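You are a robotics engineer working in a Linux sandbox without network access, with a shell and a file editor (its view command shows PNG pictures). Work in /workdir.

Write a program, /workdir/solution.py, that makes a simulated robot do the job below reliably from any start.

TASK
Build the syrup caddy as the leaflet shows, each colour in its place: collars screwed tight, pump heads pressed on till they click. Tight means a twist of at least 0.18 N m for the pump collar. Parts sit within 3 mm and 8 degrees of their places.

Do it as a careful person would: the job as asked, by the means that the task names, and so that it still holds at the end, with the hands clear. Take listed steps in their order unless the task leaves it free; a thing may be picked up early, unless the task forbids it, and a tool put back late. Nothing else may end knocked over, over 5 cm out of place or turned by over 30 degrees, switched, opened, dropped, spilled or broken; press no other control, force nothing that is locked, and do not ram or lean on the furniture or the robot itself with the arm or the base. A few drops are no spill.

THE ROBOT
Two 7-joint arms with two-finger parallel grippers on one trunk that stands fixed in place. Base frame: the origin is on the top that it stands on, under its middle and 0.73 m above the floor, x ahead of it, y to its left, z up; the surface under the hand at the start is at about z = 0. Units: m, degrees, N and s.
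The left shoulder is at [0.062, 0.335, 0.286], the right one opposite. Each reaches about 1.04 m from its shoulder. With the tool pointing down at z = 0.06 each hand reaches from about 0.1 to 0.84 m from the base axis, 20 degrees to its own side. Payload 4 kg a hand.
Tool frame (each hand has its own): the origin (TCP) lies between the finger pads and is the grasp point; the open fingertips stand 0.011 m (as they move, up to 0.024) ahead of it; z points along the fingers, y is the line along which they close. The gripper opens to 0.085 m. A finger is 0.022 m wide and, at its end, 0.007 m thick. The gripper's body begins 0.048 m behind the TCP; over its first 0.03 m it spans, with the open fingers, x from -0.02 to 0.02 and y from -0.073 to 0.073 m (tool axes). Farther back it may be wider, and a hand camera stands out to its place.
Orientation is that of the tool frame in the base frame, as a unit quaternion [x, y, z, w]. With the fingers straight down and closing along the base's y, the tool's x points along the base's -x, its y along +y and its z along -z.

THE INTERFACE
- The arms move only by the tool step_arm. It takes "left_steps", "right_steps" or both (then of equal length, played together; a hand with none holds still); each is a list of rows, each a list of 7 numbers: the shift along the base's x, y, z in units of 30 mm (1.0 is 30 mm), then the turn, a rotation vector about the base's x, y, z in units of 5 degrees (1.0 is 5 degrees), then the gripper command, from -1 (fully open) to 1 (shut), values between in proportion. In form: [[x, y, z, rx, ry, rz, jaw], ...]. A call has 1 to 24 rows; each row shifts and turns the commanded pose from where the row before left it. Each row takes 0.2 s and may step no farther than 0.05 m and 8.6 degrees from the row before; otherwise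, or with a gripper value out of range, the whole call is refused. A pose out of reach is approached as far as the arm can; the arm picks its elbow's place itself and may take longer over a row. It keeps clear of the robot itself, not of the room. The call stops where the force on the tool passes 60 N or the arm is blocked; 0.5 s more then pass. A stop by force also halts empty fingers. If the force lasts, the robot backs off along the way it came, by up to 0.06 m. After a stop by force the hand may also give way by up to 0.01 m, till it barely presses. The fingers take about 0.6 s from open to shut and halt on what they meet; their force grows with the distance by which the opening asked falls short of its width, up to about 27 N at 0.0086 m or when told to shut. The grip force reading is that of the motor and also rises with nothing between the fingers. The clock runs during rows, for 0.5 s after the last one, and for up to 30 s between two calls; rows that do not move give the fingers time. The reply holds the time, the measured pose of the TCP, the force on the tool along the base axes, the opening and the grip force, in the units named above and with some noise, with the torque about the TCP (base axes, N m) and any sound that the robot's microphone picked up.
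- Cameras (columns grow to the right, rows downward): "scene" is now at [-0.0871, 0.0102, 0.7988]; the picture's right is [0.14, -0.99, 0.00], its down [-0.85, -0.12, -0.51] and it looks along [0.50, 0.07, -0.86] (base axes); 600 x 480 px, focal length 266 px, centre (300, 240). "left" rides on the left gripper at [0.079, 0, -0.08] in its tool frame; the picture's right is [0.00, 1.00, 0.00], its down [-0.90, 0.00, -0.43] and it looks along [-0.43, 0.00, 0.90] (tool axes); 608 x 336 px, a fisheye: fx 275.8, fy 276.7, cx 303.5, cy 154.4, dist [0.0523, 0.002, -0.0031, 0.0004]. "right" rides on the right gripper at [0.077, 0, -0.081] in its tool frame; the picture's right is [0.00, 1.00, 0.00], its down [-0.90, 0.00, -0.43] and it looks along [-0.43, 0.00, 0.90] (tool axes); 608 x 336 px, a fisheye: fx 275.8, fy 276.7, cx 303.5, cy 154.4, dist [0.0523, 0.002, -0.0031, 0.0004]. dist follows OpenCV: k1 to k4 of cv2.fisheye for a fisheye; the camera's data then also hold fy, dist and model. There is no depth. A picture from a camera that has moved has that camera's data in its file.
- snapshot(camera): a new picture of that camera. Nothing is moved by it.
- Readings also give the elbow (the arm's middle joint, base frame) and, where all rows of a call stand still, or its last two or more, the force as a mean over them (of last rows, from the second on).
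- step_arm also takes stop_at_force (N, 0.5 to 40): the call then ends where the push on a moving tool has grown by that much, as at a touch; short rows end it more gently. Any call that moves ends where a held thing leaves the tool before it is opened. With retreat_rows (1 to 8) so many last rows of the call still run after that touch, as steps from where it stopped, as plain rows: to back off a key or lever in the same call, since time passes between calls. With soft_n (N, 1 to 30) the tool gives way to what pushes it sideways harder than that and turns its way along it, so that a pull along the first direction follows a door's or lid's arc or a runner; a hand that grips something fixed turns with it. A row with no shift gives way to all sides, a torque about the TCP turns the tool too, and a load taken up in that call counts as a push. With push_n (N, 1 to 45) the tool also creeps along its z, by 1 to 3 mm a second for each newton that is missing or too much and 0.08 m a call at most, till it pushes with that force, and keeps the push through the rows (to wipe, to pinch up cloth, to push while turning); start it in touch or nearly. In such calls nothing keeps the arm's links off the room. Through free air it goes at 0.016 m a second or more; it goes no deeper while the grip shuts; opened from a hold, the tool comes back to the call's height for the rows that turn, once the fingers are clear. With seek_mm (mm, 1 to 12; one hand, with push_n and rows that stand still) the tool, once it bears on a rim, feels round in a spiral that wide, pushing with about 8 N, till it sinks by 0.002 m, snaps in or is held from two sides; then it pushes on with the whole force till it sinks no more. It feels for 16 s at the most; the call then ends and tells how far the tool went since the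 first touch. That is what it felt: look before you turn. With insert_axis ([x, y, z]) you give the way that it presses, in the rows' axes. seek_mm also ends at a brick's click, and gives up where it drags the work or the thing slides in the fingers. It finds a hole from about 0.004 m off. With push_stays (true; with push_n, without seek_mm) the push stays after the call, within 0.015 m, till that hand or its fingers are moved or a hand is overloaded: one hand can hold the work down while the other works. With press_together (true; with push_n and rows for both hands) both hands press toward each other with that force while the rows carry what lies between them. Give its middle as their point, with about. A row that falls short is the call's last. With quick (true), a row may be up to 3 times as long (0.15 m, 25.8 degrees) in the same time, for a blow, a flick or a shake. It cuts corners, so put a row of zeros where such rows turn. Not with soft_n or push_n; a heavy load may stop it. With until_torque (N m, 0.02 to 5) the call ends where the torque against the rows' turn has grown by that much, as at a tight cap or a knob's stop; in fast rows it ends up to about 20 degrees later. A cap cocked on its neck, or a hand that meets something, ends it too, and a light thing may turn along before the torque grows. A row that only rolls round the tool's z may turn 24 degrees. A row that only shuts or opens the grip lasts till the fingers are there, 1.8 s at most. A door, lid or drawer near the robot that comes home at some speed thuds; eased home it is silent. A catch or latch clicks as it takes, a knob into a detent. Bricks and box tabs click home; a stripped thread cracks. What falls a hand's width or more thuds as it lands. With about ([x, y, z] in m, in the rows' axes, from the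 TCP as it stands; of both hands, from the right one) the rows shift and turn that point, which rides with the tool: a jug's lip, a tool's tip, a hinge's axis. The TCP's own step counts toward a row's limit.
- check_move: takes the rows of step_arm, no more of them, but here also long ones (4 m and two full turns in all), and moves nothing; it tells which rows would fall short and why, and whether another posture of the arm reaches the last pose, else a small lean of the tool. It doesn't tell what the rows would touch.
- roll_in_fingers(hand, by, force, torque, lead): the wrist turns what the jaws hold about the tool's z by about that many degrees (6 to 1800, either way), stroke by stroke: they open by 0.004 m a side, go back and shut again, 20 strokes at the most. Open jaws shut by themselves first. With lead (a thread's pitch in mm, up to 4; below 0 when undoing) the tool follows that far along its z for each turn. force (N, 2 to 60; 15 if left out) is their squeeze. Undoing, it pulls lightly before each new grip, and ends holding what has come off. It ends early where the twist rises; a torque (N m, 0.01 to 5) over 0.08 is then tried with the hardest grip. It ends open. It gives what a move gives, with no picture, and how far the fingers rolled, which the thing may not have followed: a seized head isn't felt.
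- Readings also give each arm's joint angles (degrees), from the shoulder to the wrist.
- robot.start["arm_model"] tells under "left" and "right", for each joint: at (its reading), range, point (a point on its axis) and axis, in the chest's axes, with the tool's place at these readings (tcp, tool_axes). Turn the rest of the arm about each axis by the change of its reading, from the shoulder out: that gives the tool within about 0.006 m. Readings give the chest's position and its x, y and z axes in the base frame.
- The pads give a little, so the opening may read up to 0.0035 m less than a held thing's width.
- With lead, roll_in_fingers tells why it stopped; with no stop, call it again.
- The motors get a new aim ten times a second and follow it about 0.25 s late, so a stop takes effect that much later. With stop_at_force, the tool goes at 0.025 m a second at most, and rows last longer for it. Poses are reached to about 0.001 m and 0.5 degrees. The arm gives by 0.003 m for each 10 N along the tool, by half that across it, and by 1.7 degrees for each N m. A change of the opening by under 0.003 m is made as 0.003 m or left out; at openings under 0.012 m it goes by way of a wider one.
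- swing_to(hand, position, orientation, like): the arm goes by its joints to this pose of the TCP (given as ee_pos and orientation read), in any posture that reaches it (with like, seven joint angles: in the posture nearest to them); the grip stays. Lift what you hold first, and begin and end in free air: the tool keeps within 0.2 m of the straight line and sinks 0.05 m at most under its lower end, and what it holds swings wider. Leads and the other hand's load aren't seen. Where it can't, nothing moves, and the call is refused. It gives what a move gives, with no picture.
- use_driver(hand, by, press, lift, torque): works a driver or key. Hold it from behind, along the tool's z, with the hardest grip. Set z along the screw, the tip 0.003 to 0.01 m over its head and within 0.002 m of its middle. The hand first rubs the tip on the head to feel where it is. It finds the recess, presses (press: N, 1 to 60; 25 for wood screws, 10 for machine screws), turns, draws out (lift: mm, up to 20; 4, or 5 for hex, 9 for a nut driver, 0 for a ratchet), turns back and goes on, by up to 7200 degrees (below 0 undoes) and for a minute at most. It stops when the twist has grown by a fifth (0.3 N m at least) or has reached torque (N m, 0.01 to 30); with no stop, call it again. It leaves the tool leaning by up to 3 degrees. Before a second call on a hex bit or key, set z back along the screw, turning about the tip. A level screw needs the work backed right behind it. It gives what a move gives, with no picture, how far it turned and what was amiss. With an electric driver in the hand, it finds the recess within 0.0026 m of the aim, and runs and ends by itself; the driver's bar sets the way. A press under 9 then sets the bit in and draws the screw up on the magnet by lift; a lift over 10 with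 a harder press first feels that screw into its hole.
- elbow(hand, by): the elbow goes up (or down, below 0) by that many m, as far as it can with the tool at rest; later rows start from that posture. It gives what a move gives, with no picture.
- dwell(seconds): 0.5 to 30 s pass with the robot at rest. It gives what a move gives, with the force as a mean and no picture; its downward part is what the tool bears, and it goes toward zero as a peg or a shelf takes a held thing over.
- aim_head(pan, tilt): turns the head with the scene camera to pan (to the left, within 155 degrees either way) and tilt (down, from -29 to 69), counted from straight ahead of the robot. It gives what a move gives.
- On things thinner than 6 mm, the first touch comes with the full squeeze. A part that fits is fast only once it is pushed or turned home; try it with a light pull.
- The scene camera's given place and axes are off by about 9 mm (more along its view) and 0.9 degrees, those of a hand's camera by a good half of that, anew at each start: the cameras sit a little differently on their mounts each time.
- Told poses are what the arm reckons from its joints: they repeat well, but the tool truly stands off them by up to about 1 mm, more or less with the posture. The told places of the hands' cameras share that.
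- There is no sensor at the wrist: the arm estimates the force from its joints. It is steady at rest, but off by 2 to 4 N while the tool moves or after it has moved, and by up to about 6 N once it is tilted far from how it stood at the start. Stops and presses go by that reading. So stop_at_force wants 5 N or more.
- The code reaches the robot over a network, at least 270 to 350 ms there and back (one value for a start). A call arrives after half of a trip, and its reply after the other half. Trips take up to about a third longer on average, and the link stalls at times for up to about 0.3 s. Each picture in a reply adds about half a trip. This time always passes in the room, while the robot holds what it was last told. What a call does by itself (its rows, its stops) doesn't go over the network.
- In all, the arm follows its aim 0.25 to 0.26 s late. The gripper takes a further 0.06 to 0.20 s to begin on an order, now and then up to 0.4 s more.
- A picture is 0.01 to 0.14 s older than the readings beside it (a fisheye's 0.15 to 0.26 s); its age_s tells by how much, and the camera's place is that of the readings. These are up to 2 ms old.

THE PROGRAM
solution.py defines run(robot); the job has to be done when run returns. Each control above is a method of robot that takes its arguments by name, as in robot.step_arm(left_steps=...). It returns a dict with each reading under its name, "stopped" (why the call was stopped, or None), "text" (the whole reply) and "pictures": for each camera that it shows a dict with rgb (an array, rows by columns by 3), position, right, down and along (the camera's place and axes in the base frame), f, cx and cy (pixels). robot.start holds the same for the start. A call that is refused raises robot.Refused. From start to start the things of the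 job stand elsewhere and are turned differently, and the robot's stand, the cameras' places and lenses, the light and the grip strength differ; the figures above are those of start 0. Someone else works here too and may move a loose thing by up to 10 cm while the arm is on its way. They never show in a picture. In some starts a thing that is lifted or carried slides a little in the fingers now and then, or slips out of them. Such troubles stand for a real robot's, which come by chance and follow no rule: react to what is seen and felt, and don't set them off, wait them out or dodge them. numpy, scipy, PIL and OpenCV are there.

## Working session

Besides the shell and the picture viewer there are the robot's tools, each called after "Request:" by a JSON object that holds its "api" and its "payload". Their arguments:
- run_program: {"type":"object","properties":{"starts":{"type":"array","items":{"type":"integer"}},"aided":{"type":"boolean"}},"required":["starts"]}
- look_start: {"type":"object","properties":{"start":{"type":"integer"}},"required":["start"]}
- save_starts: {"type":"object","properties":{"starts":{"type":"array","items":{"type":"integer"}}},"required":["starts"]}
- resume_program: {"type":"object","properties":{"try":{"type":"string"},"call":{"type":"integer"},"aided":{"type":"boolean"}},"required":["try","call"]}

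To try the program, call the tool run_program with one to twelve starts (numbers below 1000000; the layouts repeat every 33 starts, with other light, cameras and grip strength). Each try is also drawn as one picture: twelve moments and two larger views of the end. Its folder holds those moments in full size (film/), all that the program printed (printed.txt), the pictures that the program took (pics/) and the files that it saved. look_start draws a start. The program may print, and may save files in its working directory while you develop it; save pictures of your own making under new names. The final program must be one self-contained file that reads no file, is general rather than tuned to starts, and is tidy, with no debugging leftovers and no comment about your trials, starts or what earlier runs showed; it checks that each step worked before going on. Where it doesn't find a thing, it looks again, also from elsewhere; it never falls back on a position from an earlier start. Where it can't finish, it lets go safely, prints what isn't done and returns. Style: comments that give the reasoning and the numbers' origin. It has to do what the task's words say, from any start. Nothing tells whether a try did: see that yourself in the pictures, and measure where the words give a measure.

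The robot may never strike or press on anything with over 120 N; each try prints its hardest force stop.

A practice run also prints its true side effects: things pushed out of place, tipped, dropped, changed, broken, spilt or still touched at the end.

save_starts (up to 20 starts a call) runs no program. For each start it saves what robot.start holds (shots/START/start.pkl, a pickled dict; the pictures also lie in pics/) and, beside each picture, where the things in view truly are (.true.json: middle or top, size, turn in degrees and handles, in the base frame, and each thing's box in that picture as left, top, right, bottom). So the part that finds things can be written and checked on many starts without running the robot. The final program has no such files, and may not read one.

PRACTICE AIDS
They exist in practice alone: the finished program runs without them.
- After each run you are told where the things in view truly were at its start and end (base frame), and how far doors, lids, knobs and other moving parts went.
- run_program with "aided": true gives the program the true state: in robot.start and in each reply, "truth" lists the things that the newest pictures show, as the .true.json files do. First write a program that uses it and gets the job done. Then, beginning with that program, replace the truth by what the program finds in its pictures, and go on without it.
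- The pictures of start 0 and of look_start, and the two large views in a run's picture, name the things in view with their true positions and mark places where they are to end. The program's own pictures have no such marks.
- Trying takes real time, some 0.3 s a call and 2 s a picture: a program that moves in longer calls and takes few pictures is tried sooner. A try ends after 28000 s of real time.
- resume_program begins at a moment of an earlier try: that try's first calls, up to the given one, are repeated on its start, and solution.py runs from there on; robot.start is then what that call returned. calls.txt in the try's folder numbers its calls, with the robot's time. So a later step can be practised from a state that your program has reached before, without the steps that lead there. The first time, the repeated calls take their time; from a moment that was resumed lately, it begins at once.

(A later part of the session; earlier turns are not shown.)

```bash
cd /workdir; grep -v '     fit ' runs/010_start0/log.txt | sed -n '105,190p' | cut -c1-230; cat src/p0_geometry.py src/p1_things.py
```

```text
 223.2    38    87 step_arm l {'left_steps': 1} [354.4 60.7 133.6|t177.2 y-97.8] F [2.7, 0.6, -0.8] w 0.0536 q [37, 25, -4, 111, -1, 43, 58] 
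 225.1    38    88 step_arm l {'left_steps': 16, 'stop_at_force': 15} [355.1 61.4 130.1|t177.2 y-97.8] F [2.2, -0.3, 2.1] w 0.0536 q [37, 25, -4, 112, -1, 42, 58] stopped in row 5 (left hand): the force on the tool changed by as m
 225.1    38 = lower (left [354.0 59.7 12.3|t0.4 y-8.6] 0.032 15) -> 0.03252 
 226.8    38    89 step_arm l {'left_steps': 4} [355.1 61.8 167.5|t177.2 y-97.8] F [0.7, 0.6, -1.5] w 0.0536 q [37, 21, -5, 109, -1, 49, 58] 
 228.6    38    90 step_arm l {'left_steps': 4, 'stop_at_force': 12} [354.6 62.0 144.5|t177.4 y-97.8] F [3.0, 0.9, 0.8] w 0.0536 q [37, 23, -4, 111, -1, 45, 57] 
 228.6    38 = measure_held (left) -> v27 [353.5 59.4 58.6|t1.7 y-8.0] ERR[1.2 0.8 0.5] true t6 y86.0 inhand [-1.2 0.5 86.0|t178.9 y-89.9]
 228.6    38 = measure_seat (mango bottle v27) -> [354.0 59.9 12.3|t0.4 y-98.8] caddy [337.1 62.5 -0.6|t0.4 y-98.8] ERR[ 0.3 -1.5 -1.1] true t0 y-99.0
 230.7    38    92 step_arm l {'left_steps': 1} [354.8 61.0 134.5|t178.5 y-98.3] F [1.0, 1.0, 0.3] w 0.0536 q [38, 25, -4, 111, 1, 43, 56] 
 231.8    38    93 step_arm l {'left_steps': 1} [355.1 60.8 133.6|t179.2 y-98.8] F [-0.2, 0.7, 0.3] w 0.0536 q [39, 25, -4, 110, 1, 44, 56] 
 232.9    38    94 step_arm l {'left_steps': 1} [355.0 60.9 135.3|t179.2 y-98.8] F [-0.8, -0.5, -0.6] w 0.0536 q [39, 25, -4, 110, 1, 44, 56] 
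 235.2    38    95 step_arm l {'left_steps': 17, 'stop_at_force': 15} [356.0 61.3 127.9|t179.3 y-98.8] F [2.0, 0.9, 1.5] w 0.0536 q [39, 26, -4, 111, 2, 43, 55] stopped in row 7 (left hand): the force on the tool changed by as muc
 235.2    38 = lower (left [354.2 60.9 12.3|t0.4 y-8.8] 0.032 15) -> 0.02962 
 236.9    38    96 step_arm l {'left_steps': 4} [354.1 61.3 164.7|t179.2 y-98.8] F [0.9, -1.0, -2.1] w 0.0536 q [38, 22, -4, 108, 1, 50, 56] 
 238.6    38    97 step_arm l {'left_steps': 4, 'stop_at_force': 12} [354.9 60.7 144.9|t178.9 y-98.8] F [-1.6, 0.4, -0.7] w 0.0536 q [38, 24, -5, 110, 1, 46, 56] 
 238.6    39 = measure_held (left) -> v28 [354.4 60.6 58.9|t0.5 y-11.1] ERR[ 1.7  1.3 -0.1] true t5 y85.0 inhand [-1.5 0.6 86.0|t178.5 y-87.7]
 238.6    39 = measure_seat (mango bottle v28) -> [353.9 60.7 12.3|t0.4 y-98.8] caddy [337.0 63.3 -0.6|t0.4 y-98.8] ERR[ 0.2 -0.7 -1.1] true t0 y-99.0
 240.7    39    99 step_arm l {'left_steps': 1} [355.5 60.5 134.5|t178.7 y-96.0] F [1.1, 0.1, 1.4] w 0.0536 q [38, 25, -4, 111, 1, 44, 53] 
 241.8    39    100 step_arm l {'left_steps': 1} [355.7 60.9 134.5|t178.7 y-96.5] F [0.4, 0.1, 0.4] w 0.0536 q [38, 25, -4, 111, 1, 44, 54] 
 242.9    39    101 step_arm l {'left_steps': 1} [355.8 60.9 134.2|t178.5 y-96.5] F [-0.5, 0.5, -1.0] w 0.0536 q [38, 25, -4, 111, 1, 44, 54] 
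 245.0    39    102 step_arm l {'left_steps': 16, 'stop_at_force': 15} [356.8 62.2 128.7|t178.3 y-96.6] F [2.2, 2.1, 1.6] w 0.0536 q [37, 26, -5, 111, 1, 43, 55] stopped in row 6 (left hand): the force on the tool changed by as mu
 245.0    39 = lower (left [354.9 60.6 12.3|t0.4 y-8.8] 0.032 15) -> 0.03042 
 246.7    39    103 step_arm l {'left_steps': 4} [355.4 61.1 166.4|t178.3 y-96.6] F [0.2, 1.4, -1.5] w 0.0536 q [37, 22, -5, 108, 0, 50, 54] 
 248.3    39    104 step_arm l {'left_steps': 4, 'stop_at_force': 12} [354.9 61.2 144.1|t178.6 y-96.7] F [0.7, 0.2, 0.8] w 0.0536 q [38, 24, -5, 110, 2, 45, 53] 
 248.3    39 = measure_held (left) -> v29 [354.5 58.9 57.7|t1.7 y-8.9] ERR[ 0.9  0.5 -0.3] true t5 y88.0 inhand [0.3 0.8 86.4|t179.2 y-87.8]
 248.3    39 = measure_seat (mango bottle v29) -> [354.1 60.9 12.2|t0.4 y-98.8] caddy [337.2 63.5 -0.6|t0.4 y-98.8] ERR[ 0.4 -0.6 -1.1] true t0 y-99.0
 250.5    39    106 step_arm l {'left_steps': 1} [353.9 60.9 135.5|t179.7 y-96.6] F [1.3, 1.3, -1.2] w 0.0536 q [39, 25, -4, 110, 3, 45, 51] 
 251.6    39    107 step_arm l {'left_steps': 1} [352.8 60.8 133.9|t179.4 y-96.2] F [-0.3, 0.9, -0.3] w 0.0536 q [40, 25, -4, 110, 3, 45, 50] 
 252.6    39    108 step_arm l {'left_steps': 1} [353.8 60.9 135.1|t179.4 y-96.6] F [-2.1, 2.1, -1.5] w 0.0536 q [40, 25, -4, 111, 3, 44, 51] 
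 254.8    39    109 step_arm l {'left_steps': 16, 'stop_at_force': 15} [355.0 60.7 129.3|t179.5 y-96.6] F [1.3, 1.9, 1.0] w 0.0536 q [39, 26, -4, 111, 3, 44, 51] stopped in row 7 (left hand): the force on the tool changed by as mu
 254.8    39 = lower (left [353.1 61.0 12.2|t0.4 y-8.8] 0.032 15) -> 0.03062 
 256.5    39    110 step_arm l {'left_steps': 4} [353.8 60.5 166.2|t179.3 y-96.6] F [0.4, -0.5, -2.1] w 0.0536 q [39, 22, -5, 108, 3, 50, 51] 
 256.5    39 ! insert (left [352.0 60.6 12.4|t0.4 y-8.6] True) the mango bottle doesn't go in
 256.5    39 ! build_in (mango bottle) the mango bottle doesn't go in
 256.5    39 PRINT Trying again: the mango bottle doesn't go in.
 256.5    39 > build_in (mango bottle)
 256.5    39 = to_go_on (left) -> (build [354.1 60.9 12.2|t0.4 y-8.8]) 
 256.5    39 > insert (left [354.1 60.9 12.2|t0.4 y-8.8] True)
 258.3    39    111 step_arm l {'left_steps': 4, 'stop_at_force': 12} [354.6 60.8 145.7|t179.5 y-96.6] F [0.6, 0.1, 1.2] w 0.0536 q [39, 24, -5, 110, 3, 46, 51] 
 258.3    40 = measure_held (left) -> v30 [354.2 59.2 58.8|t1.4 y-8.9] ERR[ 1.6  0.5 -1.3] true t5 y87.0 inhand [2.0 0.8 86.9|t178.2 y-87.7]
 258.3    40 = measure_seat (mango bottle v30) -> [354.3 59.8 12.2|t0.4 y-98.7] caddy [337.4 62.4 -0.6|t0.4 y-98.7] ERR[ 0.6 -1.7 -1.2] true t0 y-99.0
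 260.4    40    113 step_arm l {'left_steps': 1} [355.3 59.1 135.6|t178.1 y-96.6] F [0.6, 1.2, -0.6] w 0.0536 q [40, 26, -4, 109, 4, 47, 49] 
 261.5    40    114 step_arm l {'left_steps': 1} [354.5 59.1 135.3|t178.6 y-96.2] F [-0.4, 0.0, 1.3] w 0.0536 q [40, 26, -4, 109, 4, 46, 49] 
 262.6    40    115 step_arm l {'left_steps': 1} [354.9 59.0 135.3|t178.0 y-96.6] F [-1.0, -0.5, -1.3] w 0.0536 q [41, 26, -4, 109, 5, 46, 49] 
 264.8    40    116 step_arm l {'left_steps': 16, 'stop_at_force': 15} [355.6 59.2 129.4|t178.3 y-96.6] F [0.3, 1.3, 1.6] w 0.0533 q [40, 26, -4, 109, 5, 46, 49] stopped in row 6 (left hand): the force on the tool changed by as mu
 264.8    40 = lower (left [354.3 59.8 12.2|t0.4 y-8.7] 0.032 15) -> 0.03022 
 266.5    40    117 step_arm l {'left_steps': 4} [354.7 59.0 166.0|t178.3 y-96.6] F [0.4, 0.5, -1.3] w 0.0533 q [40, 23, -5, 106, 4, 52, 49] 
 268.2    40    118 step_arm l {'left_steps': 4, 'stop_at_force': 12} [354.9 58.9 145.9|t178.2 y-96.2] F [1.8, 1.0, 2.2] w 0.0533 q [40, 25, -5, 108, 5, 48, 48] 
 268.2    40 = measure_held (left) -> v31 [354.2 59.7 59.3|t0.6 y-11.4] ERR[ 1.8  0.7 -0.7] true t5 y88.0 inhand [1.9 0.9 86.6|t178.1 y-84.8]
 268.2    40 = measure_seat (mango bottle v31) -> [353.7 58.8 12.2|t0.4 y-98.7] caddy [336.8 61.4 -0.7|t0.4 y-98.7] ERR[-0.  -2.6 -1.2] true t0 y-99.0
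 270.4    40    120 step_arm l {'left_steps': 1} [354.0 58.2 134.9|t178.1 y-93.8] F [1.5, -1.1, 0.5] w 0.0533 q [41, 26, -4, 109, 5, 46, 46] 
 271.5    40    121 step_arm l {'left_steps': 1} [354.5 57.8 134.6|t178.1 y-93.3] F [2.4, -0.6, -0.4] w 0.0533 q [41, 26, -4, 109, 5, 46, 46] 
 272.5    40    122 step_arm l {'left_steps': 1} [353.8 56.7 134.4|t178.1 y-93.3] F [2.2, -0.5, -0.6] w 0.0533 q [41, 26, -4, 109, 5, 46, 45] 
 274.7    40    123 step_arm l {'left_steps': 16, 'stop_at_force': 15} [353.8 57.8 130.3|t178.3 y-93.4] F [1.1, 0.0, 1.3] w 0.0533 q [41, 26, -4, 109, 5, 46, 46] stopped in row 6 (left hand): the force on the tool changed by as mu
 274.7    40 = lower (left [353.7 58.8 12.2|t0.4 y-8.7] 0.032 15) -> 0.03148 
 276.4    40    124 step_arm l {'left_steps': 4} [353.6 57.8 167.2|t178.1 y-93.4] F [0.9, 1.4, -1.7] w 0.0533 q [40, 23, -5, 106, 4, 53, 46] 
 278.1    40    125 step_arm l {'left_steps': 4, 'stop_at_force': 12} [354.0 57.5 145.9|t178.4 y-93.4] F [2.4, 1.7, 2.4] w 0.0533 q [40, 25, -5, 108, 5, 48, 46] 
 278.1    41 = measure_held (left) -> v32 [353.5 56.6 59.1|t1.4 y-6.1] ERR[ 2.   0.8 -0.9] true t5 y90.0 inhand [3.2 1.0 86.7|t177.1 y-87.3]
 278.1    41 = measure_seat (mango bottle v32) -> [354.0 58.5 12.2|t0.4 y-98.8] caddy [337.1 61.1 -0.7|t0.4 y-98.8] ERR[ 0.3 -2.9 -1.2] true t0 y-99.0
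 280.3    41    127 step_arm l {'left_steps': 1} [354.0 56.7 134.9|t177.0 y-96.3] F [0.2, 1.6, -0.7] w 0.0533 q [41, 26, -5, 108, 6, 47, 46] 
 281.3    41    128 step_arm l {'left_steps': 1} [354.1 56.8 135.2|t177.1 y-96.3] F [0.8, 0.6, -0.1] w 0.0533 q [41, 26, -5, 108, 6, 47, 46] 
 282.4    41    129 step_arm l {'left_steps': 1} [354.3 56.0 135.3|t177.2 y-95.8] F [0.5, 0.9, 0.0] w 0.0533 q [41, 26, -5, 108, 6, 48, 46] 
 284.6    41    130 step_arm l {'left_steps': 16, 'stop_at_force': 15} [354.7 56.7 129.2|t177.4 y-95.7] F [1.6, 1.0, -1.4] w 0.0536 q [41, 27, -5, 109, 6, 46, 46] stopped in row 6 (left hand): the force on the tool changed by as m
 284.6    41 = lower (left [353.8 57.5 12.2|t0.4 y-8.8] 0.032 15) -> 0.03022 
 286.3    41    131 step_arm l {'left_steps': 4} [354.3 56.4 167.5|t176.9 y-95.7] F [-0.6, -1.1, -1.4] w 0.0536 q [41, 23, -6, 105, 6, 53, 46] 
 288.0    41    132 step_arm l {'left_steps': 4, 'stop_at_force': 12} [354.3 57.3 145.3|t177.3 y-96.2] F [1.5, 1.9, 1.1] w 0.0536 q [40, 25, -6, 108, 6, 49, 47] 
 288.0    42 = measure_held (left) -> v33 [353.7 55.6 60.0|t1.8 y-9.9] ERR[ 1.3  0.2 -0. ] true t5 y88.0 inhand [5.8 1.0 85.1|t175.5 y-86.4]
 288.0    42 = measure_seat (mango bottle v33) -> [353.6 58.8 12.2|t0.4 y-98.7] caddy [336.7 61.4 -0.7|t0.4 y-98.7] ERR[-0.2 -2.6 -1.2] true t0 y-99.0
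 290.3    42    134 step_arm l {'left_steps': 1} [353.7 58.9 133.2|t175.2 y-95.3] F [0.5, -0.7, 1.9] w 0.0536 q [42, 27, -4, 107, 8, 49, 44] 
 291.4    42    135 step_arm l {'left_steps': 1} [354.6 59.0 133.3|t175.7 y-94.7] F [-1.6, -0.8, 0.8] w 0.0536 q [42, 27, -5, 108, 7, 48, 44] 
 292.4    42    136 step_arm l {'left_steps': 1} [353.6 58.4 134.2|t175.7 y-95.2] F [0.6, -1.4, 0.1] w 0.0536 q [42, 27, -5, 108, 8, 48, 44] 
 294.6    42    137 step_arm l {'left_steps': 16, 'stop_at_force': 15} [354.1 59.2 128.4|t175.9 y-95.3] F [0.0, 1.1, 1.7] w 0.0536 q [42, 27, -5, 108, 8, 48, 44] stopped in row 6 (left hand): the force on the tool changed by as mu
 294.6    42 = lower (left [353.7 59.8 12.2|t0.4 y-8.7] 0.032 15) -> 0.03089 
 296.3    42    138 step_arm l {'left_steps': 4} [354.0 58.5 165.9|t175.4 y-95.3] F [-2.1, -0.1, -1.8] w 0.0536 q [41, 24, -6, 105, 7, 54, 45] 
 298.0    42    139 step_arm l {'left_steps': 4, 'stop_at_force': 12} [354.1 57.9 144.3|t175.4 y-95.3] F [-1.0, 0.1, -1.6] w 0.0536 q [42, 26, -5, 106, 8, 51, 44] 
 298.0    42 = measure_held (left) -> v34 [353.4 58.0 59.5|t0.7 y-10.6] ERR[1.  0.3 0.5] true t5 y89.0 inhand [6.7 1.1 84.6|t175.0 y-84.6]
 298.0    42 = measure_seat (mango bottle v34) -> [354.0 60.6 12.2|t0.4 y-98.7] caddy [337.1 63.2 -0.7|t0.4 y-98.7] ERR[ 0.3 -0.9 -1.2] true t0 y-99.0
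 300.1    42    141 step_arm l {'left_steps': 1} [355.7 59.8 133.0|t175.3 y-93.2] F [-0.3, 0.0, 1.2] w 0.0536 q [42, 27, -5, 108, 8, 49, 42] 
 302.3    42    142 step_arm l {'left_steps': 16, 'stop_at_force': 15} [355.9 60.1 128.0|t175.2 y-93.1] F [0.0, -0.2, -0.2] w 0.0536 q [42, 28, -5, 108, 8, 48, 42] stopped in row 7 (left hand): the force on the tool changed by as 
 302.3    42 = lower (left [355.0 60.4 12.2|t0.4 y-8.7] 0.032 15) -> 0.03096 
 303.9    42    143 step_arm l {'left_steps': 4} [355.9 59.1 164.4|t175.4 y-93.1] F [0.5, 0.0, -2.1] w 0.0536 q [41, 24, -5, 105, 7, 54, 42] 
 305.6    42    144 step_arm l {'left_steps': 4, 'stop_at_force': 12} [353.9 60.1 144.3|t174.8 y-93.6] F [0.8, -0.1, -1.2] w 0.0536 q [42, 26, -5, 106, 8, 51, 42] 
 305.6    42 = measure_held (left) -> v35 [352.9 59.8 59.8|t1.1 y-9.3] ERR[0.6 0.5 0.8] true t5 y90.0 inhand [8.0 1.2 84.1|t173.9 y-84.2]
 305.6    43 = measure_seat (mango bottle v35) -> [354.1 60.1 12.2|t0.4 y-98.8] caddy [337.2 62.7 -0.7|t0.4 y-98.8] ERR[ 0.3 -1.3 -1.2] true t0 y-99.0
 307.7    43    146 step_arm l {'left_steps': 1} [353.1 59.4 132.7|t173.8 y-93.0] F [1.1, 0.8, 1.0] w 0.0536 q [43, 28, -5, 107, 9, 50, 40] 
 308.8    43    147 step_arm l {'left_steps': 1} [354.1 59.8 132.7|t173.8 y-93.0] F [1.2, 0.8, 0.4] w 0.0536 q [43, 28, -5, 107, 9, 50, 40] 
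 309.8    43    148 step_arm l {'left_steps': 1} [353.4 58.9 132.2|t173.9 y-93.1] F [1.0, 0.4, 0.2] w 0.0536 q [43, 28, -5, 106, 9, 50, 40] 
"""Builds the syrup caddy in the leaflet's order: bottles, pumps, collars, heads, name plates.

The hand cameras survey the top and are calibrated on those same pictures. Each part is found by
fitting its outline to several pictures. One planner moves every part: it tries grasps with both arms
against a model of the room, and sets a part down or hands it over where no single grasp will do.
Lengths are in metres and angles in degrees unless a name or a comment says otherwise.
"""
import functools
import itertools
from dataclasses import dataclass, field

import cv2
import numpy as np
from scipy import ndimage
from scipy.optimize import least_squares
from scipy.spatial.transform import Rotation

MM = 0.001
UP = np.array([0.0, 0.0, 1.0])


class Trouble(Exception):
    """A step didn't work; the caller looks again and tries anew."""


# ---------------------------------------------------------------------------------------- geometry

def shift(x=0.0, y=0.0, z=0.0):
    pose = np.eye(4)
    pose[:3, 3] = x, y, z
    return pose


def turn(axis, degrees):
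    """The pose that turns about 'x', 'y', 'z' or a unit vector."""
    axis = np.eye(3)['xyz'.index(axis)] if isinstance(axis, str) else np.asarray(axis)
    pose = np.eye(4)
    pose[:3, :3] = Rotation.from_rotvec(axis * np.radians(degrees)).as_matrix()
    return pose


def inverse(pose):
    return np.linalg.inv(pose)


def carry(pose, points):
    """Points given in the pose's frame, in the outer frame. Many poses give many sets of points."""
    return points @ np.swapaxes(pose[..., :3, :3], -1, -2) + (pose[:3, 3] if pose.ndim == 2 else pose[:, None, :3, 3])


def moved(pose, by):
    """The pose (or poses) shifted along the outer frame's axes."""
    pose = pose.copy()
    pose[..., :3, 3] += by
    return pose


def norm(vectors):
    return np.sqrt(np.einsum('...i,...i', vectors, vectors))


def unit(vectors):
    return vectors / np.maximum(norm(vectors), 1e-12)[..., None]


def cross(a, b):
    """As np.cross, but several times quicker on small arrays."""
    return a[..., [1, 2, 0]] * b[..., [2, 0, 1]] - a[..., [2, 0, 1]] * b[..., [1, 2, 0]]


def angle_between(a, b):
    return np.degrees(np.arccos(np.clip(np.sum(unit(a) * unit(b), -1), -1, 1)))


def tilt_of(pose):
    return angle_between(pose[..., :3, 2], UP)


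def yaw_of(pose):
    return np.degrees(np.arctan2(pose[1, 0], pose[0, 0]))


def grid(*axes):
    return np.stack(np.meshgrid(*axes, indexing='ij'), -1)


def tool_pose(x, y, z, yaw=0.0, pitch=0.0):
    """Fingers down. At yaw 0 the camera is on the robot's side; pitch swings the fingertips away from it."""
    return shift(x, y, z) @ turn('z', yaw) @ turn('y', 180 - pitch)


class Prism:
    """An upright prism with rounded corners: a box, a cylinder or anything between. Given in mm.

    `top` is the (width, depth, corner radius) of the upper face where it differs from the lower one.
    """

    def __init__(self, z0, z1, width, depth=None, radius=None, x=0.0, y=0.0, top=None):
        section = (width, width, width / 2) if depth is None else (width, depth, radius or 0.0)
        rings = [self._ring(*face, z) for face, z in ((section, z0), (top or section, z1))]
        self.corners = (np.concatenate(rings) + (x, y, 0)) * MM
        width, depth, radius = np.mean([section, top or section], 0)
        self.middle = np.array([x, y, (z0 + z1) / 2]) * MM
        self.half = np.array([width, depth, z1 - z0]) / 2 * MM
        self.radius = radius * MM

    @staticmethod
    def _ring(width, depth, radius, z):
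        steps = 1 if radius == 0 else 4 if radius < 9 else 8
        angles = (np.arange(4 * steps) + 0.5) * np.pi / 2 / steps
        spokes = np.c_[np.cos(angles), np.sin(angles)]
        ring = np.sign(spokes) * (width / 2 - radius, depth / 2 - radius) + radius * spokes
        return np.c_[ring, np.full(len(ring), z)]

    def distance(self, points):
        """Signed distance of points in the prism's own frame; below zero inside."""
        beyond = np.abs(points - self.middle) - self.half
        a, b, up = beyond[..., 0] + self.radius, beyond[..., 1] + self.radius, beyond[..., 2]
        side = np.hypot(np.maximum(a, 0), np.maximum(b, 0)) + np.minimum(np.maximum(a, b), 0) - self.radius
        return np.hypot(np.maximum(side, 0), np.maximum(up, 0)) + np.minimum(np.maximum(side, up), 0)


# ------------------------------------------------------------------------------------------ things
# All sizes were measured in the hand cameras' pictures and with the fingers. A part's frame has its
# origin under the middle of its foot and z up, as it stands in the finished caddy.

COLOURS = ('lime', 'mango', 'ginger')
PITCH = 88                      # mm from socket to socket
SOCKET_Y, SLOT_Y = 17, -40      # mm from the caddy's middle; x runs to the right as seen from the slots
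BOARD = 9 * MM                  # the boards' thickness

SHAPES = {
    'bottle': [Prism(0, 76, 50, 50, 7), Prism(76, 88, 50, 50, 7, top=(27, 27, 13.5)), Prism(88, 106, 27)],
    'pump': [Prism(0, 59, 6), Prism(59, 69, 6, top=(20, 20, 10)), Prism(69, 96, 20), Prism(96, 99, 28),
             Prism(99, 129, 12), Prism(129, 138, 8)],
    'collar': [Prism(0, 21, 36)],
    'head': [Prism(0, 12, 22), Prism(12, 23, 27.5), Prism(15, 22, 30, 8, x=25)],
    'plate': [Prism(0, 36, 46, 4)],
    'caddy': [Prism(0, 12, 270, 110)]
             + [Prism(12, 45, 58, 58, x=k * PITCH, y=SOCKET_Y) for k in (-1, 0, 1)]
             + [Prism(12, 22, 56, 12, x=k * PITCH, y=SLOT_Y) for k in (-1, 0, 1)],
    'tube': [Prism(0, 95, 25)],
    'stand': [Prism(0, 10, 54, 12)],
}

# Edges that show within a thing's outline, as flat rings, each with the way that its face looks along z.
RIMS = {
    'bottle': [(Prism(106, 106, 27), 1), (Prism(106, 106, 21), 1)],
    'pump': [(Prism(99, 99, 28), 1)],
    'collar': [(Prism(21, 21, 36), 1), (Prism(21, 21, 14), 1), (Prism(0, 0, 36), -1), (Prism(0, 0, 30), -1)],
    'head': [(Prism(0, 0, 22), -1), (Prism(0, 0, 9), -1)],
    'caddy': [(Prism(12, 12, 270, 110), 1)]
             + [(Prism(45, 45, size, size, x=k * PITCH, y=SOCKET_Y), 1) for k in (-1, 0, 1) for size in (58, 53)]
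             + [(Prism(22, 22, 56, 12, x=k * PITCH, y=SLOT_Y), 1) for k in (-1, 0, 1)],
}

HOLDERS = {'pump': 'tube', 'plate': 'stand'}    # what these parts stand in at the start

# Each part's foot in the finished caddy, in mm over the top. A collar first rests 9 mm higher, on its thread.
SEATS = {'bottle': 13, 'pump': 23, 'collar': 106, 'head': 151, 'plate': 13}


def seat_of(kind, place):
    """A part's pose in the caddy's frame at the left (0), middle or right place. Spouts point over the slots."""
    spot = shift((place - 1) * PITCH * MM, (SLOT_Y if kind == 'plate' else SOCKET_Y) * MM, SEATS[kind] * MM)
    return spot @ turn('z', -90 if kind == 'head' else 0)


@dataclass(eq=False)
class Thing:
    kind: str
    colour: str = ''
    pose: np.ndarray = None
    shape: list = field(default=None, repr=False)
    seat: np.ndarray = None     # its place, as a pose in the caddy's frame
    built: bool = False
    sure: bool = False          # whether its pose can be relied on
    since: int = 0              # the number of the first picture that shows it where it is now

    def __post_init__(self):
        self.shape = self.shape or SHAPES[self.kind]
        self.corners = np.concatenate([prism.corners for prism in self.shape])
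        self.middle = np.array([0, 0, self.corners[:, 2].max() / 2])
        self.reach = norm(self.corners - self.middle).max()

    def __str__(self):
        return f'{self.colour} {self.kind}'

    @property
    def centre(self):
        return carry(self.pose, self.middle)

    def placed(self, pose):
        """A stand-in for this thing at another pose."""
        return Thing(self.kind, self.colour, pose, self.shape)

    def distance(self, points):
        local = carry(inverse(self.pose), points)
        return np.min([prism.distance(local) for prism in self.shape], 0)


PAD_BALLS, FINGER_BALLS = 30, 78    # so many of the hand's balls, counted from the first, are its pads and its fingers


def hand_balls(opening):
    """Balls (x, y, z, radius in the tool frame) that fill the hand.

    Each finger is a parallel linkage of 57.5 mm, so its pad moves ahead by 13 mm as it shuts.
    """
    face = opening / 2 / MM
    joint = -77.5 + np.sqrt(57.5 ** 2 - (face - 5.7) ** 2)
    knuckle = np.array([55.5 + 6.6 * face / 42.5, -64 - 24 * face / 42.5])

    def link(start, end, count, across, radius):
        return [(x, side * y, z, radius) for y, z in np.linspace(start, end, count) for x in across for side in (1, -1)]

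    balls = link((face + 3.75, joint + 10), (face + 3.75, joint + 41.5), 5, (-8, 0, 8), 3.9)
    balls += link((face + 9, joint + 15), (face + 24, joint - 5), 3, (-7, 7), 7)
    balls += link((face + 25.5, joint - 14), knuckle, 3, (-8, 8), 7.5)
    balls += link((face + 7.5, joint), (18, -70), 4, (-13, 0, 13), 7)
    balls += link((10, -80), (46, -85), 3, (0,), 21)
    balls += [(0, 0, z, 40) for z in (-115, -145)]                                 # the gripper's housing
    balls += [(81, 0, -95, 20), (55, 0, -112, 18)]                                 # camera and bracket
    balls += link((11, -100), (11, -112), 2, (-43,), 18)                           # a box opposite the camera
    balls += link((0, -154), (26, -154), 2, (52,), 28)                             # the wrist's camera housing
    return np.array(balls) * MM
```

```bash
cd /workdir; cat src/p2_view.py src/p3_fit.py; cat dev/hooks.py
```

```text
# ---------------------------------------------------------------------------------------- pictures

class View:
    """One picture of a hand's fisheye camera."""

    def __init__(self, number, picture, camera, tool, opening):
        self.number, self.camera, self.tool, self.opening = number, camera, tool, opening
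        self.rgb = picture['rgb']
        self.focal = np.array([picture['f'], picture['fy']], np.float32)
        self.middle = np.array([picture['cx'], picture['cy']], np.float32)
        self.series = np.r_[picture['dist'][::-1], 1.0].astype(np.float32)
        self.told = shift(*picture['position'])
        self.told[:3, :3] = Rotation.from_matrix(np.c_[picture['right'], picture['down'], picture['along']]).as_matrix()
        self._clear, self._masks = None, {}

    @property
    def pose(self):
        return self.told @ self.camera.mount

    @property
    def eye(self):
        return self.pose[:3, 3]

    def project(self, points):
        pose = self.pose.astype(np.float32)
        x, y, z = pose[:3, :3].T @ (points.reshape(-1, 3).T.astype(np.float32) - pose[:3, 3:])
        aside = np.sqrt(x * x + y * y) + 1e-12
        angle = np.minimum(np.arctan2(aside, z), 1.6)
        scale = angle * np.polyval(self.series, angle * angle) / aside
        return (self.middle + self.focal * np.stack([x * scale, y * scale], -1)).reshape(*points.shape[:-1], 2)

    def rays(self, pixels):
        """Unit rays in the camera's own axes."""
        flat = (pixels - self.middle) / self.focal
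        angle = bent = norm(flat) + 1e-12
        for _ in range(8):
            angle = bent / np.polyval(self.series, angle ** 2)
        return np.c_[flat * (np.sin(angle) / bent)[:, None], np.cos(angle)]

    @property
    def clear(self):
        """The pixels that show the room: inside the lens's circle and not behind the own fingers."""
        if self._clear is None:
            rows, columns = self.rgb.shape[:2]
            self._clear = np.zeros((rows, columns), np.uint8)
            cv2.circle(self._clear, (columns // 2, rows // 2), 316, 1, -1)
            balls = hand_balls(self.opening)
            balls = balls[balls[:, 2] > -0.09]
            centres = carry(self.tool, balls[:, :3])
            sizes = 1.15 * self.focal[0] * (balls[:, 3] + MM) / norm(centres - self.eye)
            for pixel, size in zip(self.project(centres), sizes):
                cv2.circle(self._clear, tuple(np.rint(pixel).astype(int).tolist()), int(size + 1), 0, -1)
            self._clear[[0, 1, -2, -1]] = self._clear[:, [0, 1, -2, -1]] = 0
        return self._clear

    def cover(self, thing):
        """Takes a held thing's pixels out of those that show the room."""
        for prism in thing.shape:
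            rim = cv2.convexHull(np.rint(self.project(carry(thing.pose, prism.corners))).astype(np.int32))
            cv2.fillConvexPoly(self.clear, rim, 0)
            cv2.polylines(self.clear, [rim], True, 0, 3)

    def mask(self, colour):
        """How well each pixel matches a colour, in 255ths. Labels and highlights on the syrup colours are filled in."""
        if colour not in self._masks:
            mask = (255 * likeness(colour, self.rgb / self.camera.white)).astype(np.uint8)
            if colour in COLOURS:
                rims, _ = cv2.findContours((mask > 127).astype(np.uint8), cv2.RETR_EXTERNAL, cv2.CHAIN_APPROX_SIMPLE)
                cv2.drawContours(mask, rims, -1, 255, -1)
            self._masks[colour] = mask
        return self._masks[colour]

    def read(self, image, pixels):
        """The nearest pixels of an image of this view; those outside it read its border."""
        x, y = np.rint(pixels[..., 0]).astype(int), np.rint(pixels[..., 1]).astype(int)
        return image[y.clip(0, image.shape[0] - 1), x.clip(0, image.shape[1] - 1)]

    def colours(self, pixels):
        """Interpolated colours at rows of pixels, scaled so that white paper is 1."""
        return cv2.remap(self.rgb, pixels.astype(np.float32), None, cv2.INTER_LINEAR) / self.camera.white


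@dataclass
class Camera:
    mount: np.ndarray = field(default_factory=shift)    # its true pose in the frame of the told one
    white: np.ndarray = field(default_factory=lambda: np.full(3, 150, np.float32))


def calibrate(views):
    """Sets the camera's mount so that rays to the same spot meet, and returns those spots.

    The told mount is off by up to 10 mm. Views that differ in yaw, pitch and place pin all six figures.
    """
    sift = cv2.SIFT_create(contrastThreshold=0.012, enable_precise_upscale=True)
    found = []
    for view in views:
        keys, marks = sift.detectAndCompute(cv2.cvtColor(view.rgb, cv2.COLOR_RGB2GRAY), view.clear)
        found.append((view.rays(np.array([key.pt for key in keys])), np.sqrt(marks / marks.sum(1, keepdims=True))))
    pairs = [(i, j, found[i][0][best.queryIdx], found[j][0][best.trainIdx])
             for i, j in itertools.combinations(range(len(views)), 2)
             for best, second in cv2.BFMatcher().knnMatch(found[i][1], found[j][1], k=2)
             if best.distance < 0.8 * second.distance]
    first, other, first_rays, other_rays = map(np.array, zip(*pairs))
    told = np.array([view.told for view in views])

    def mount(figures):
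        pose = shift(*figures[:3])
        pose[:3, :3] = Rotation.from_rotvec(figures[3:]).as_matrix()
        return pose

    def meet(figures):
        """By how many pixels each pair of rays misses, where they come closest, and whether that is sound."""
        poses = told @ mount(figures)
        a = np.einsum('nij,nj->ni', poses[first, :3, :3], first_rays)
        b = np.einsum('nij,nj->ni', poses[other, :3, :3], other_rays)
        base, across = poses[other, :3, 3] - poses[first, :3, 3], cross(a, b)
        sine = norm(across)
        ranges = np.array([np.sum(cross(base, ray) * across, 1) / sine ** 2 for ray in (b, a)])
        miss = np.sum(base * across, 1) / sine / np.hypot(*ranges) * views[0].focal[0]
        sound = (ranges.min(0) > 0.1) & (ranges.max(0) < 0.8) & (sine > 0.1)
        return miss, poses[first, :3, 3] + a * ranges[0][:, None], sound

    figures = np.zeros(6)
    for gate in (12, 4, 1.5):
        miss, spots, sound = meet(figures)
        good = sound & (np.abs(miss) < gate)
        figures = least_squares(lambda f: meet(f)[0][good], figures, loss='cauchy', f_scale=gate / 4, x_scale=MM).x
    if good.sum() < 300:
        raise Trouble('too few spots to calibrate the camera')
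    views[0].camera.mount = mount(figures)
    for view in views:
        view._clear = None
    return spots[good]


# --------------------------------------------------------------------------------- fitting outlines

def ramp(value, zero, one):
    return np.minimum(np.maximum((value - zero) / (one - zero), 0), 1)


def likeness(colour, rgb):
    """How well white-balanced pixels match a colour, from 0 to 1.

    Shade hardly changes the logarithms of red over green and of green over blue. Measured as (red, yellow):
    lime (-0.55, 1.0), mango (0.45, 1.2), ginger (1.1, 0.2), cloth (0.2, 0.9), boards (0.2, 0.35), top (0.2, 0.15).
    Highlights draw each of them toward (0, 0).
    """
    logs = np.log(rgb + 0.03)
    red, yellow = logs[..., 0] - logs[..., 1], logs[..., 1] - logs[..., 2]
    light = np.maximum(rgb[..., 0], rgb[..., 1])
    if colour == 'lime':
        return ramp(red, -0.08, -0.25) * ramp(yellow, 0.0, 0.2)
    if colour == 'mango':
        shaded = ramp(red - 0.12 * yellow, 0.17, 0.27) * ramp(yellow, 0.45, 0.7) * ramp(yellow - red, 0.0, 0.2)
        shining = ramp(light, 1.15, 1.35) * ramp(red, 0.15, 0.25) * ramp(yellow - 0.4 * red, 0.0, 0.08)
        return np.maximum(shaded, shining)
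    if colour == 'ginger':
        return ramp(red - 0.8 * yellow, 0.17, 0.35) * ramp(red, 0.22, 0.4)
    if colour == 'cloth':
        return ramp(yellow, 0.5, 0.7) * ramp(red - 0.12 * yellow, 0.22, 0.14) * ramp(red, -0.05, 0.05)
    if colour == 'board':
        return ramp(yellow - 0.5 * red, 0.12, 0.2) * ramp(yellow, 0.75, 0.6) * ramp(red, 0.03, 0.1)
    grey = ramp(red + yellow, 0.26, 0.12) * ramp(red - yellow, -0.4, -0.2)
    if colour == 'black':
        return ramp(light, 0.5, 0.33) * ramp(red + yellow, 0.45, 0.25) * ramp(red - yellow, -0.6, -0.3)
    if colour == 'white':
        return grey * ramp(light, 0.5, 0.62) * ramp(red + yellow, -0.2, -0.1)
    return grey


class Screens:
    """The boxes round some things' prisms, to tell what they hide."""

    def __init__(self, things, grow=0.0):
        boxes = [(thing.pose @ shift(*prism.middle), prism.half + grow) for thing in things for prism in thing.shape]
        self.poses = np.array([pose for pose, _ in boxes]).reshape(-1, 4, 4)
        self.halves = np.array([half for _, half in boxes]).reshape(-1, 3)

    def hide(self, points, eye):
        if not len(points):
            return np.zeros(0, bool)
        # Only the boxes that reach into the cone from the eye to the points need testing.
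        to_boxes, ahead = self.poses[:, :3, 3] - eye, unit(points.mean(0) - eye)
        widths = np.degrees(np.pi / 2 * norm(self.halves) / norm(to_boxes))
        near = angle_between(to_boxes, ahead) < widths + angle_between(points - eye, ahead).max()
        axes, halves = self.poses[near, :3, :3].transpose(2, 0, 1), self.halves[near].T[..., None]
        start, way = -np.sum(axes * to_boxes[near], -1, keepdims=True), axes @ (points - eye).T + 1e-12
        a, b = (-halves - start) / way, (halves - start) / way
        enter, leave = np.minimum(a, b).max(0), np.maximum(a, b).min(0)
        return ((enter < leave) & (enter < 1) & (leave > 0)).any(0)


def outline(thing, pose, eye, spacing):
    """Points on the thing's edges as seen from the eye, `spacing` radians apart.

    Returns the points, their outward normals and whether each lies on the outer outline.
    """
    ahead = unit(carry(pose, thing.middle) - eye)
    right = unit(cross(ahead, np.eye(3)[np.argmin(np.abs(ahead))]))
    axes = np.array([right, cross(ahead, right), ahead]).T
    rims = [rim for rim, way in RIMS.get(thing.kind, ()) if way * pose[:3, 2] @ unit(eye - carry(pose, rim.middle)) > 0.2]
    points, normals, hulls = [], [], []
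    for prism in thing.shape + rims:
        corners = (carry(pose, prism.corners) - eye) @ axes
        flat = 1000 * corners[:, :2] / corners[:, 2:].clip(0.01)
        ring = corners[cv2.convexHull(flat.astype(np.float32), returnPoints=False)[:, 0]]
        after = np.concatenate([ring[1:], ring[:1]])
        hulls.append(unit(cross(after, ring)))
        run = np.append(0, np.cumsum(norm(unit(after) - unit(ring))))
        at = np.interp(np.arange(spacing / 2, run[-1], spacing), run, np.arange(len(run)))
        edge, part = at.astype(int), (at % 1)[:, None]
        points.append(ring[edge] * (1 - part) + after[edge] * part)
        normals.append(hulls[-1][edge])
    on_rim = np.repeat(np.arange(len(points)) >= len(thing.shape), [len(some) for some in points])
    points, normals = np.concatenate(points), np.concatenate(normals)
    beside = unit(points) + 0.005 * normals
    outer = np.all([(sides @ beside.T).max(0) > 0 for sides in hulls[:len(thing.shape)]], 0)
    points = points @ axes.T + eye
    inner = ~outer & (on_rim | (thing.kind == 'caddy'))     # on bare metal every edge shows
    if thing.kind in ('caddy', 'pump'):                     # only these hide some of their own inner edges
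        inner[inner] = ~Screens([thing.placed(pose)], -0.5 * MM).hide(points[inner], eye)
    keep = inner | (outer & ~on_rim)
    return points[keep], normals[keep] @ axes.T, outer[keep]


def find_edges(colour, view, points, normals, outer, span):
    """Along each normal, within `span` pixels: how many pixels off the edge is, how distinct, and whether in view."""
    step = 1.0 if span > 3 else 0.5
    offsets = np.arange(-span - 3, span + 3.01, step)
    pixels = view.project(points)
    across = view.project(points + normals * (norm(points - view.eye) / view.focal[0])[:, None]) - pixels
    rgb = view.colours(pixels[:, None] + offsets[:, None] * across[:, None])

    def at(values, by):
        return values[:, int((3 + by) / step):][:, :int(2 * span / step) + 1]

    match = likeness(colour, rgb)
    inside, outside = (at(match, -1.5) + at(match, -3)) / 2, (at(match, 2) + at(match, 3)) / 2
    change = at(rgb, 1) - at(rgb, -1)
    contrast = norm(change) / (norm(at(rgb, 0)) + 0.1)
    if colour in COLOURS:
        strength = inside * (1 - outside) * ((at(match, -1) - at(match, 1)).clip(0) + 0.3 if span > 3 else contrast)
    elif colour == 'black':
        strength = (0.8 * inside + 0.2) * contrast * (change.sum(-1) > 0)
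    else:
        strength = (inside + 0.05) * np.sqrt(contrast) * (0.65 - 0.3 * outside)
    strength = np.where(outer[:, None], strength, contrast * (0.3 + 0.7 * np.maximum(inside, outside)))
    offsets = at(offsets[None], 0)[0]
    best = offsets[np.argmax(strength * np.exp(-0.5 * (offsets / span) ** 2), 1)]
    near = np.abs(offsets - best[:, None]) <= 1.01
    peak = (strength * near).max(1)
    weights = near * (strength - 0.6 * peak[:, None]).clip(0) + 1e-9
    seen = view.read(view.clear, pixels - 2 * across) & view.read(view.clear, pixels + 2 * across)
    return weights @ offsets / weights.sum(1), ramp(peak, 0.05, 0.22), seen > 0


def fit(thing, pose, views, screens, slack, spans=(8, 8, 5, 3, 2, 2), frame=None):
    """Moves a pose till the thing's outline lies on the edges in the pictures.

    `slack` holds how far it is likely to be off: three shifts in mm and three turns in degrees, along the
    axes of `frame` (the base's if left out). Returns the pose and the share of the outline that was found.
    """
    axes = np.eye(3) if frame is None else frame[:3, :3]
    scale = np.r_[np.multiply(slack[:3], MM), np.radians(slack[3:])]
    pose, so_far, share = pose.copy(), np.zeros(6), 0.0
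    for span in spans:
        centre, rows, unseen = carry(pose, thing.middle), [], 0
        for view in views:
            spacing = np.clip(thing.reach / norm(centre - view.eye) / 14, 0.006, 0.02) * (2 if span > 3 else 1)
            points, normals, outer = outline(thing, pose, view.eye, spacing)
            offsets, distinct, seen = find_edges(thing.colour, view, points, normals, outer, span)
            seen &= ~screens.hide(points, view.eye) & (outer | (span <= 5))
            slope = np.c_[normals @ axes, cross(points - centre, normals) @ axes] * scale
            rows.append(np.c_[slope * (view.focal[0] / norm(points - view.eye))[:, None], offsets, distinct][seen])
            unseen += np.sum(~seen)
        rows = np.concatenate(rows or [np.zeros((0, 8))])
        if len(rows) < 8:
            return pose, 0.0
        slopes, offsets, distinct = rows[:, :6], rows[:, 6], rows[:, 7]
        step = np.zeros(6)
        for noise in (span, span / 2, span / 4):
            # Neighbouring points err alike, so each counts as a fifth of a measurement.
            weights = distinct / (1 + ((offsets - slopes @ step) / noise) ** 2) ** 2 / noise ** 2 / 5
            step = np.linalg.solve((slopes.T * weights) @ slopes + np.eye(6), (slopes.T * weights) @ offsets - so_far)
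        so_far += step
        share = np.sum(distinct / (1 + (offsets - slopes @ step) ** 2)) / (len(rows) + 0.15 * unseen)
        spin = Rotation.from_rotvec(axes @ (step * scale)[3:]).as_matrix()
        pose[:3, :3], pose[:3, 3] = spin @ pose[:3, :3], spin @ (pose[:3, 3] - centre) + centre + axes @ (step * scale)[:3]
    return pose, share


# ---- development hooks (not part of the final program) ----
import builtins, pickle, time, traceback, sys, os
cv2.setNumThreads(1)
_log = open('log.txt', 'w'); _J = []; _truth = {}
def log(*a): builtins.print('%6.1f %5.0f' % (_J[0].arms[0].readings['time'] if _J else 0, time.process_time()), *a, file=_log, flush=True)
def print(*a): log('PRINT', *a); builtins.print(*[str(x)[:150] for x in a])
def P(T): return '[%.1f %.1f %.1f|t%.1f y%.1f]' % (*(T[:3, 3] * 1000), tilt_of(T), yaw_of(T))
def _f(x):
    if isinstance(x, np.ndarray): return P(x) if x.shape == (4, 4) else str(np.round(x, 4)) if x.size < 8 else '<arr>'
    if isinstance(x, Arm): return x.name
    if isinstance(x, Thing): return str(x)
    if isinstance(x, View): return 'v%d' % x.number
    if isinstance(x, Grasp): return 'G%s' % (x.style,)
    if isinstance(x, (tuple, list)): return '(' + ' '.join(_f(y) for y in x[:6]) + ')'
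    if isinstance(x, float): return '%.4g' % x
    return str(x)
def _wrap(cls, name, after=None, enter=False):
    old = getattr(cls, name)
    def new(self, *a, **k):
        if enter: log('>', name, _f(a))
        try: r = old(self, *a, **k)
        except Trouble as e: log('!', name, _f(a), e); raise
        if not enter or after: log('=', name, _f(a), '->', _f(r), after(self, r, *a) if after else '')
        return r
    setattr(cls, name, new)
_NAMES = {'bottle': 'bottle', 'pump': 'syrup pump', 'collar': 'collar', 'head': 'pump head', 'plate': 'name plate', 'caddy': 'caddy'}
def _err(t):
    c = [x for x in _truth.get('t') or [] if _NAMES[t.kind] in x['name'] and (t.kind not in ('bottle', 'plate') or t.colour in x['name'])]
    if t.pose is None: return 'none'
    if not c: return P(t.pose)
    m = carry(t.pose, np.array([.013, 0, .0115])) if t.kind == 'head' else t.centre
    x = min(c, key=lambda x: norm(m - x['centre']))
    return '%s ERR%s true t%s y%s' % (P(t.pose), ((m - x['centre']) * 1000).round(1), x['tilt'], x['yaw'])
_call = Arm.call; _n = [0]
def call(self, control, **k):
    try: return _call(self, control, **k)
    finally:
        r = self.readings; h = self.name; _n[0] += 1
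        log('  ', _n[0], control, h[0], {a: (len(b) if 'steps' in a else b) for a, b in k.items() if a not in ('hand', 'position', 'orientation', 'like')}, P(self.tool), 'F', r[h + '_contact_force'], 'w', r[h + '_grip_width'],
            'q', np.round(r[h + '_joint angles']).astype(int).tolist(), r.get('stopped') or '', *[(a, r.pop(a)) for a in ('heard', 'fingers rolled', 'strokes') if a in r])
Arm.call = call
class _Spy:
    def __init__(s, r): s._r = r
    def __getattr__(s, a): return getattr(s._r, a)
    def snapshot(s, **k):
        r = s._r.snapshot(**k); _n[0] += 1; t = r.get('truth'); _truth['t'] = t['things'] if isinstance(t, dict) else t; return r
_fit = fit
def fit(thing, pose, views, *a, **k):
    r = _fit(thing, pose, views, *a, **k)
    if len(views) == 1: log('    fit', thing, _f(views[0]), P(pose), '->', P(r[0]), 'share %.2f' % r[1]); _fits.append((views[0].number, thing.kind, thing.colour, pose, r[0], r[1], a[1:], k))
    return r
_fits = []
_wrap(Job, 'recognise', lambda s, r, t: _err(t)); _wrap(Job, 'confirm', lambda s, r, t, v: _err(t))
_wrap(Job, 'measure_held', lambda s, r, a: _err(a.held) + ' inhand ' + P(inverse(a.grasp))); _wrap(Job, 'measure_seat', lambda s, r, p, v: 'caddy ' + _err(s.world.caddy))
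_wrap(Job, 'lower'); _wrap(Planner, 'to_pick'); _wrap(Planner, 'to_go_on'); _wrap(Job, 'sits_right')
for _m in ('find', 'look_at', 'survey', 'build_in', 'set_down', 'hand_over', 'tighten', 'insert'): _wrap(Job, _m, enter=True)
_init = Job.__init__
def init(self, robot): _init(self, robot); _J.append(self)
Job.__init__ = init
def dump():
    w = _J[0].world
    V = [dict(rgb=v.rgb, tool=v.tool, opening=v.opening, focal=v.focal, middle=v.middle, series=v.series, told=v.told, mount=v.camera.mount, white=v.camera.white) for v in w.views]
    pickle.dump(dict(views=V, fits=_fits, things=[(t.kind, t.colour, t.pose) for t in w.things], walls=w.walls, floor=w.floor), open('dump.pkl', 'wb'))
_run = run
def run(robot):
    try: _run(_Spy(robot))
    except Exception: log(traceback.format_exc()); builtins.print('CRASH', traceback.format_exc()[-300:])
    finally: log('end'); dump()
```

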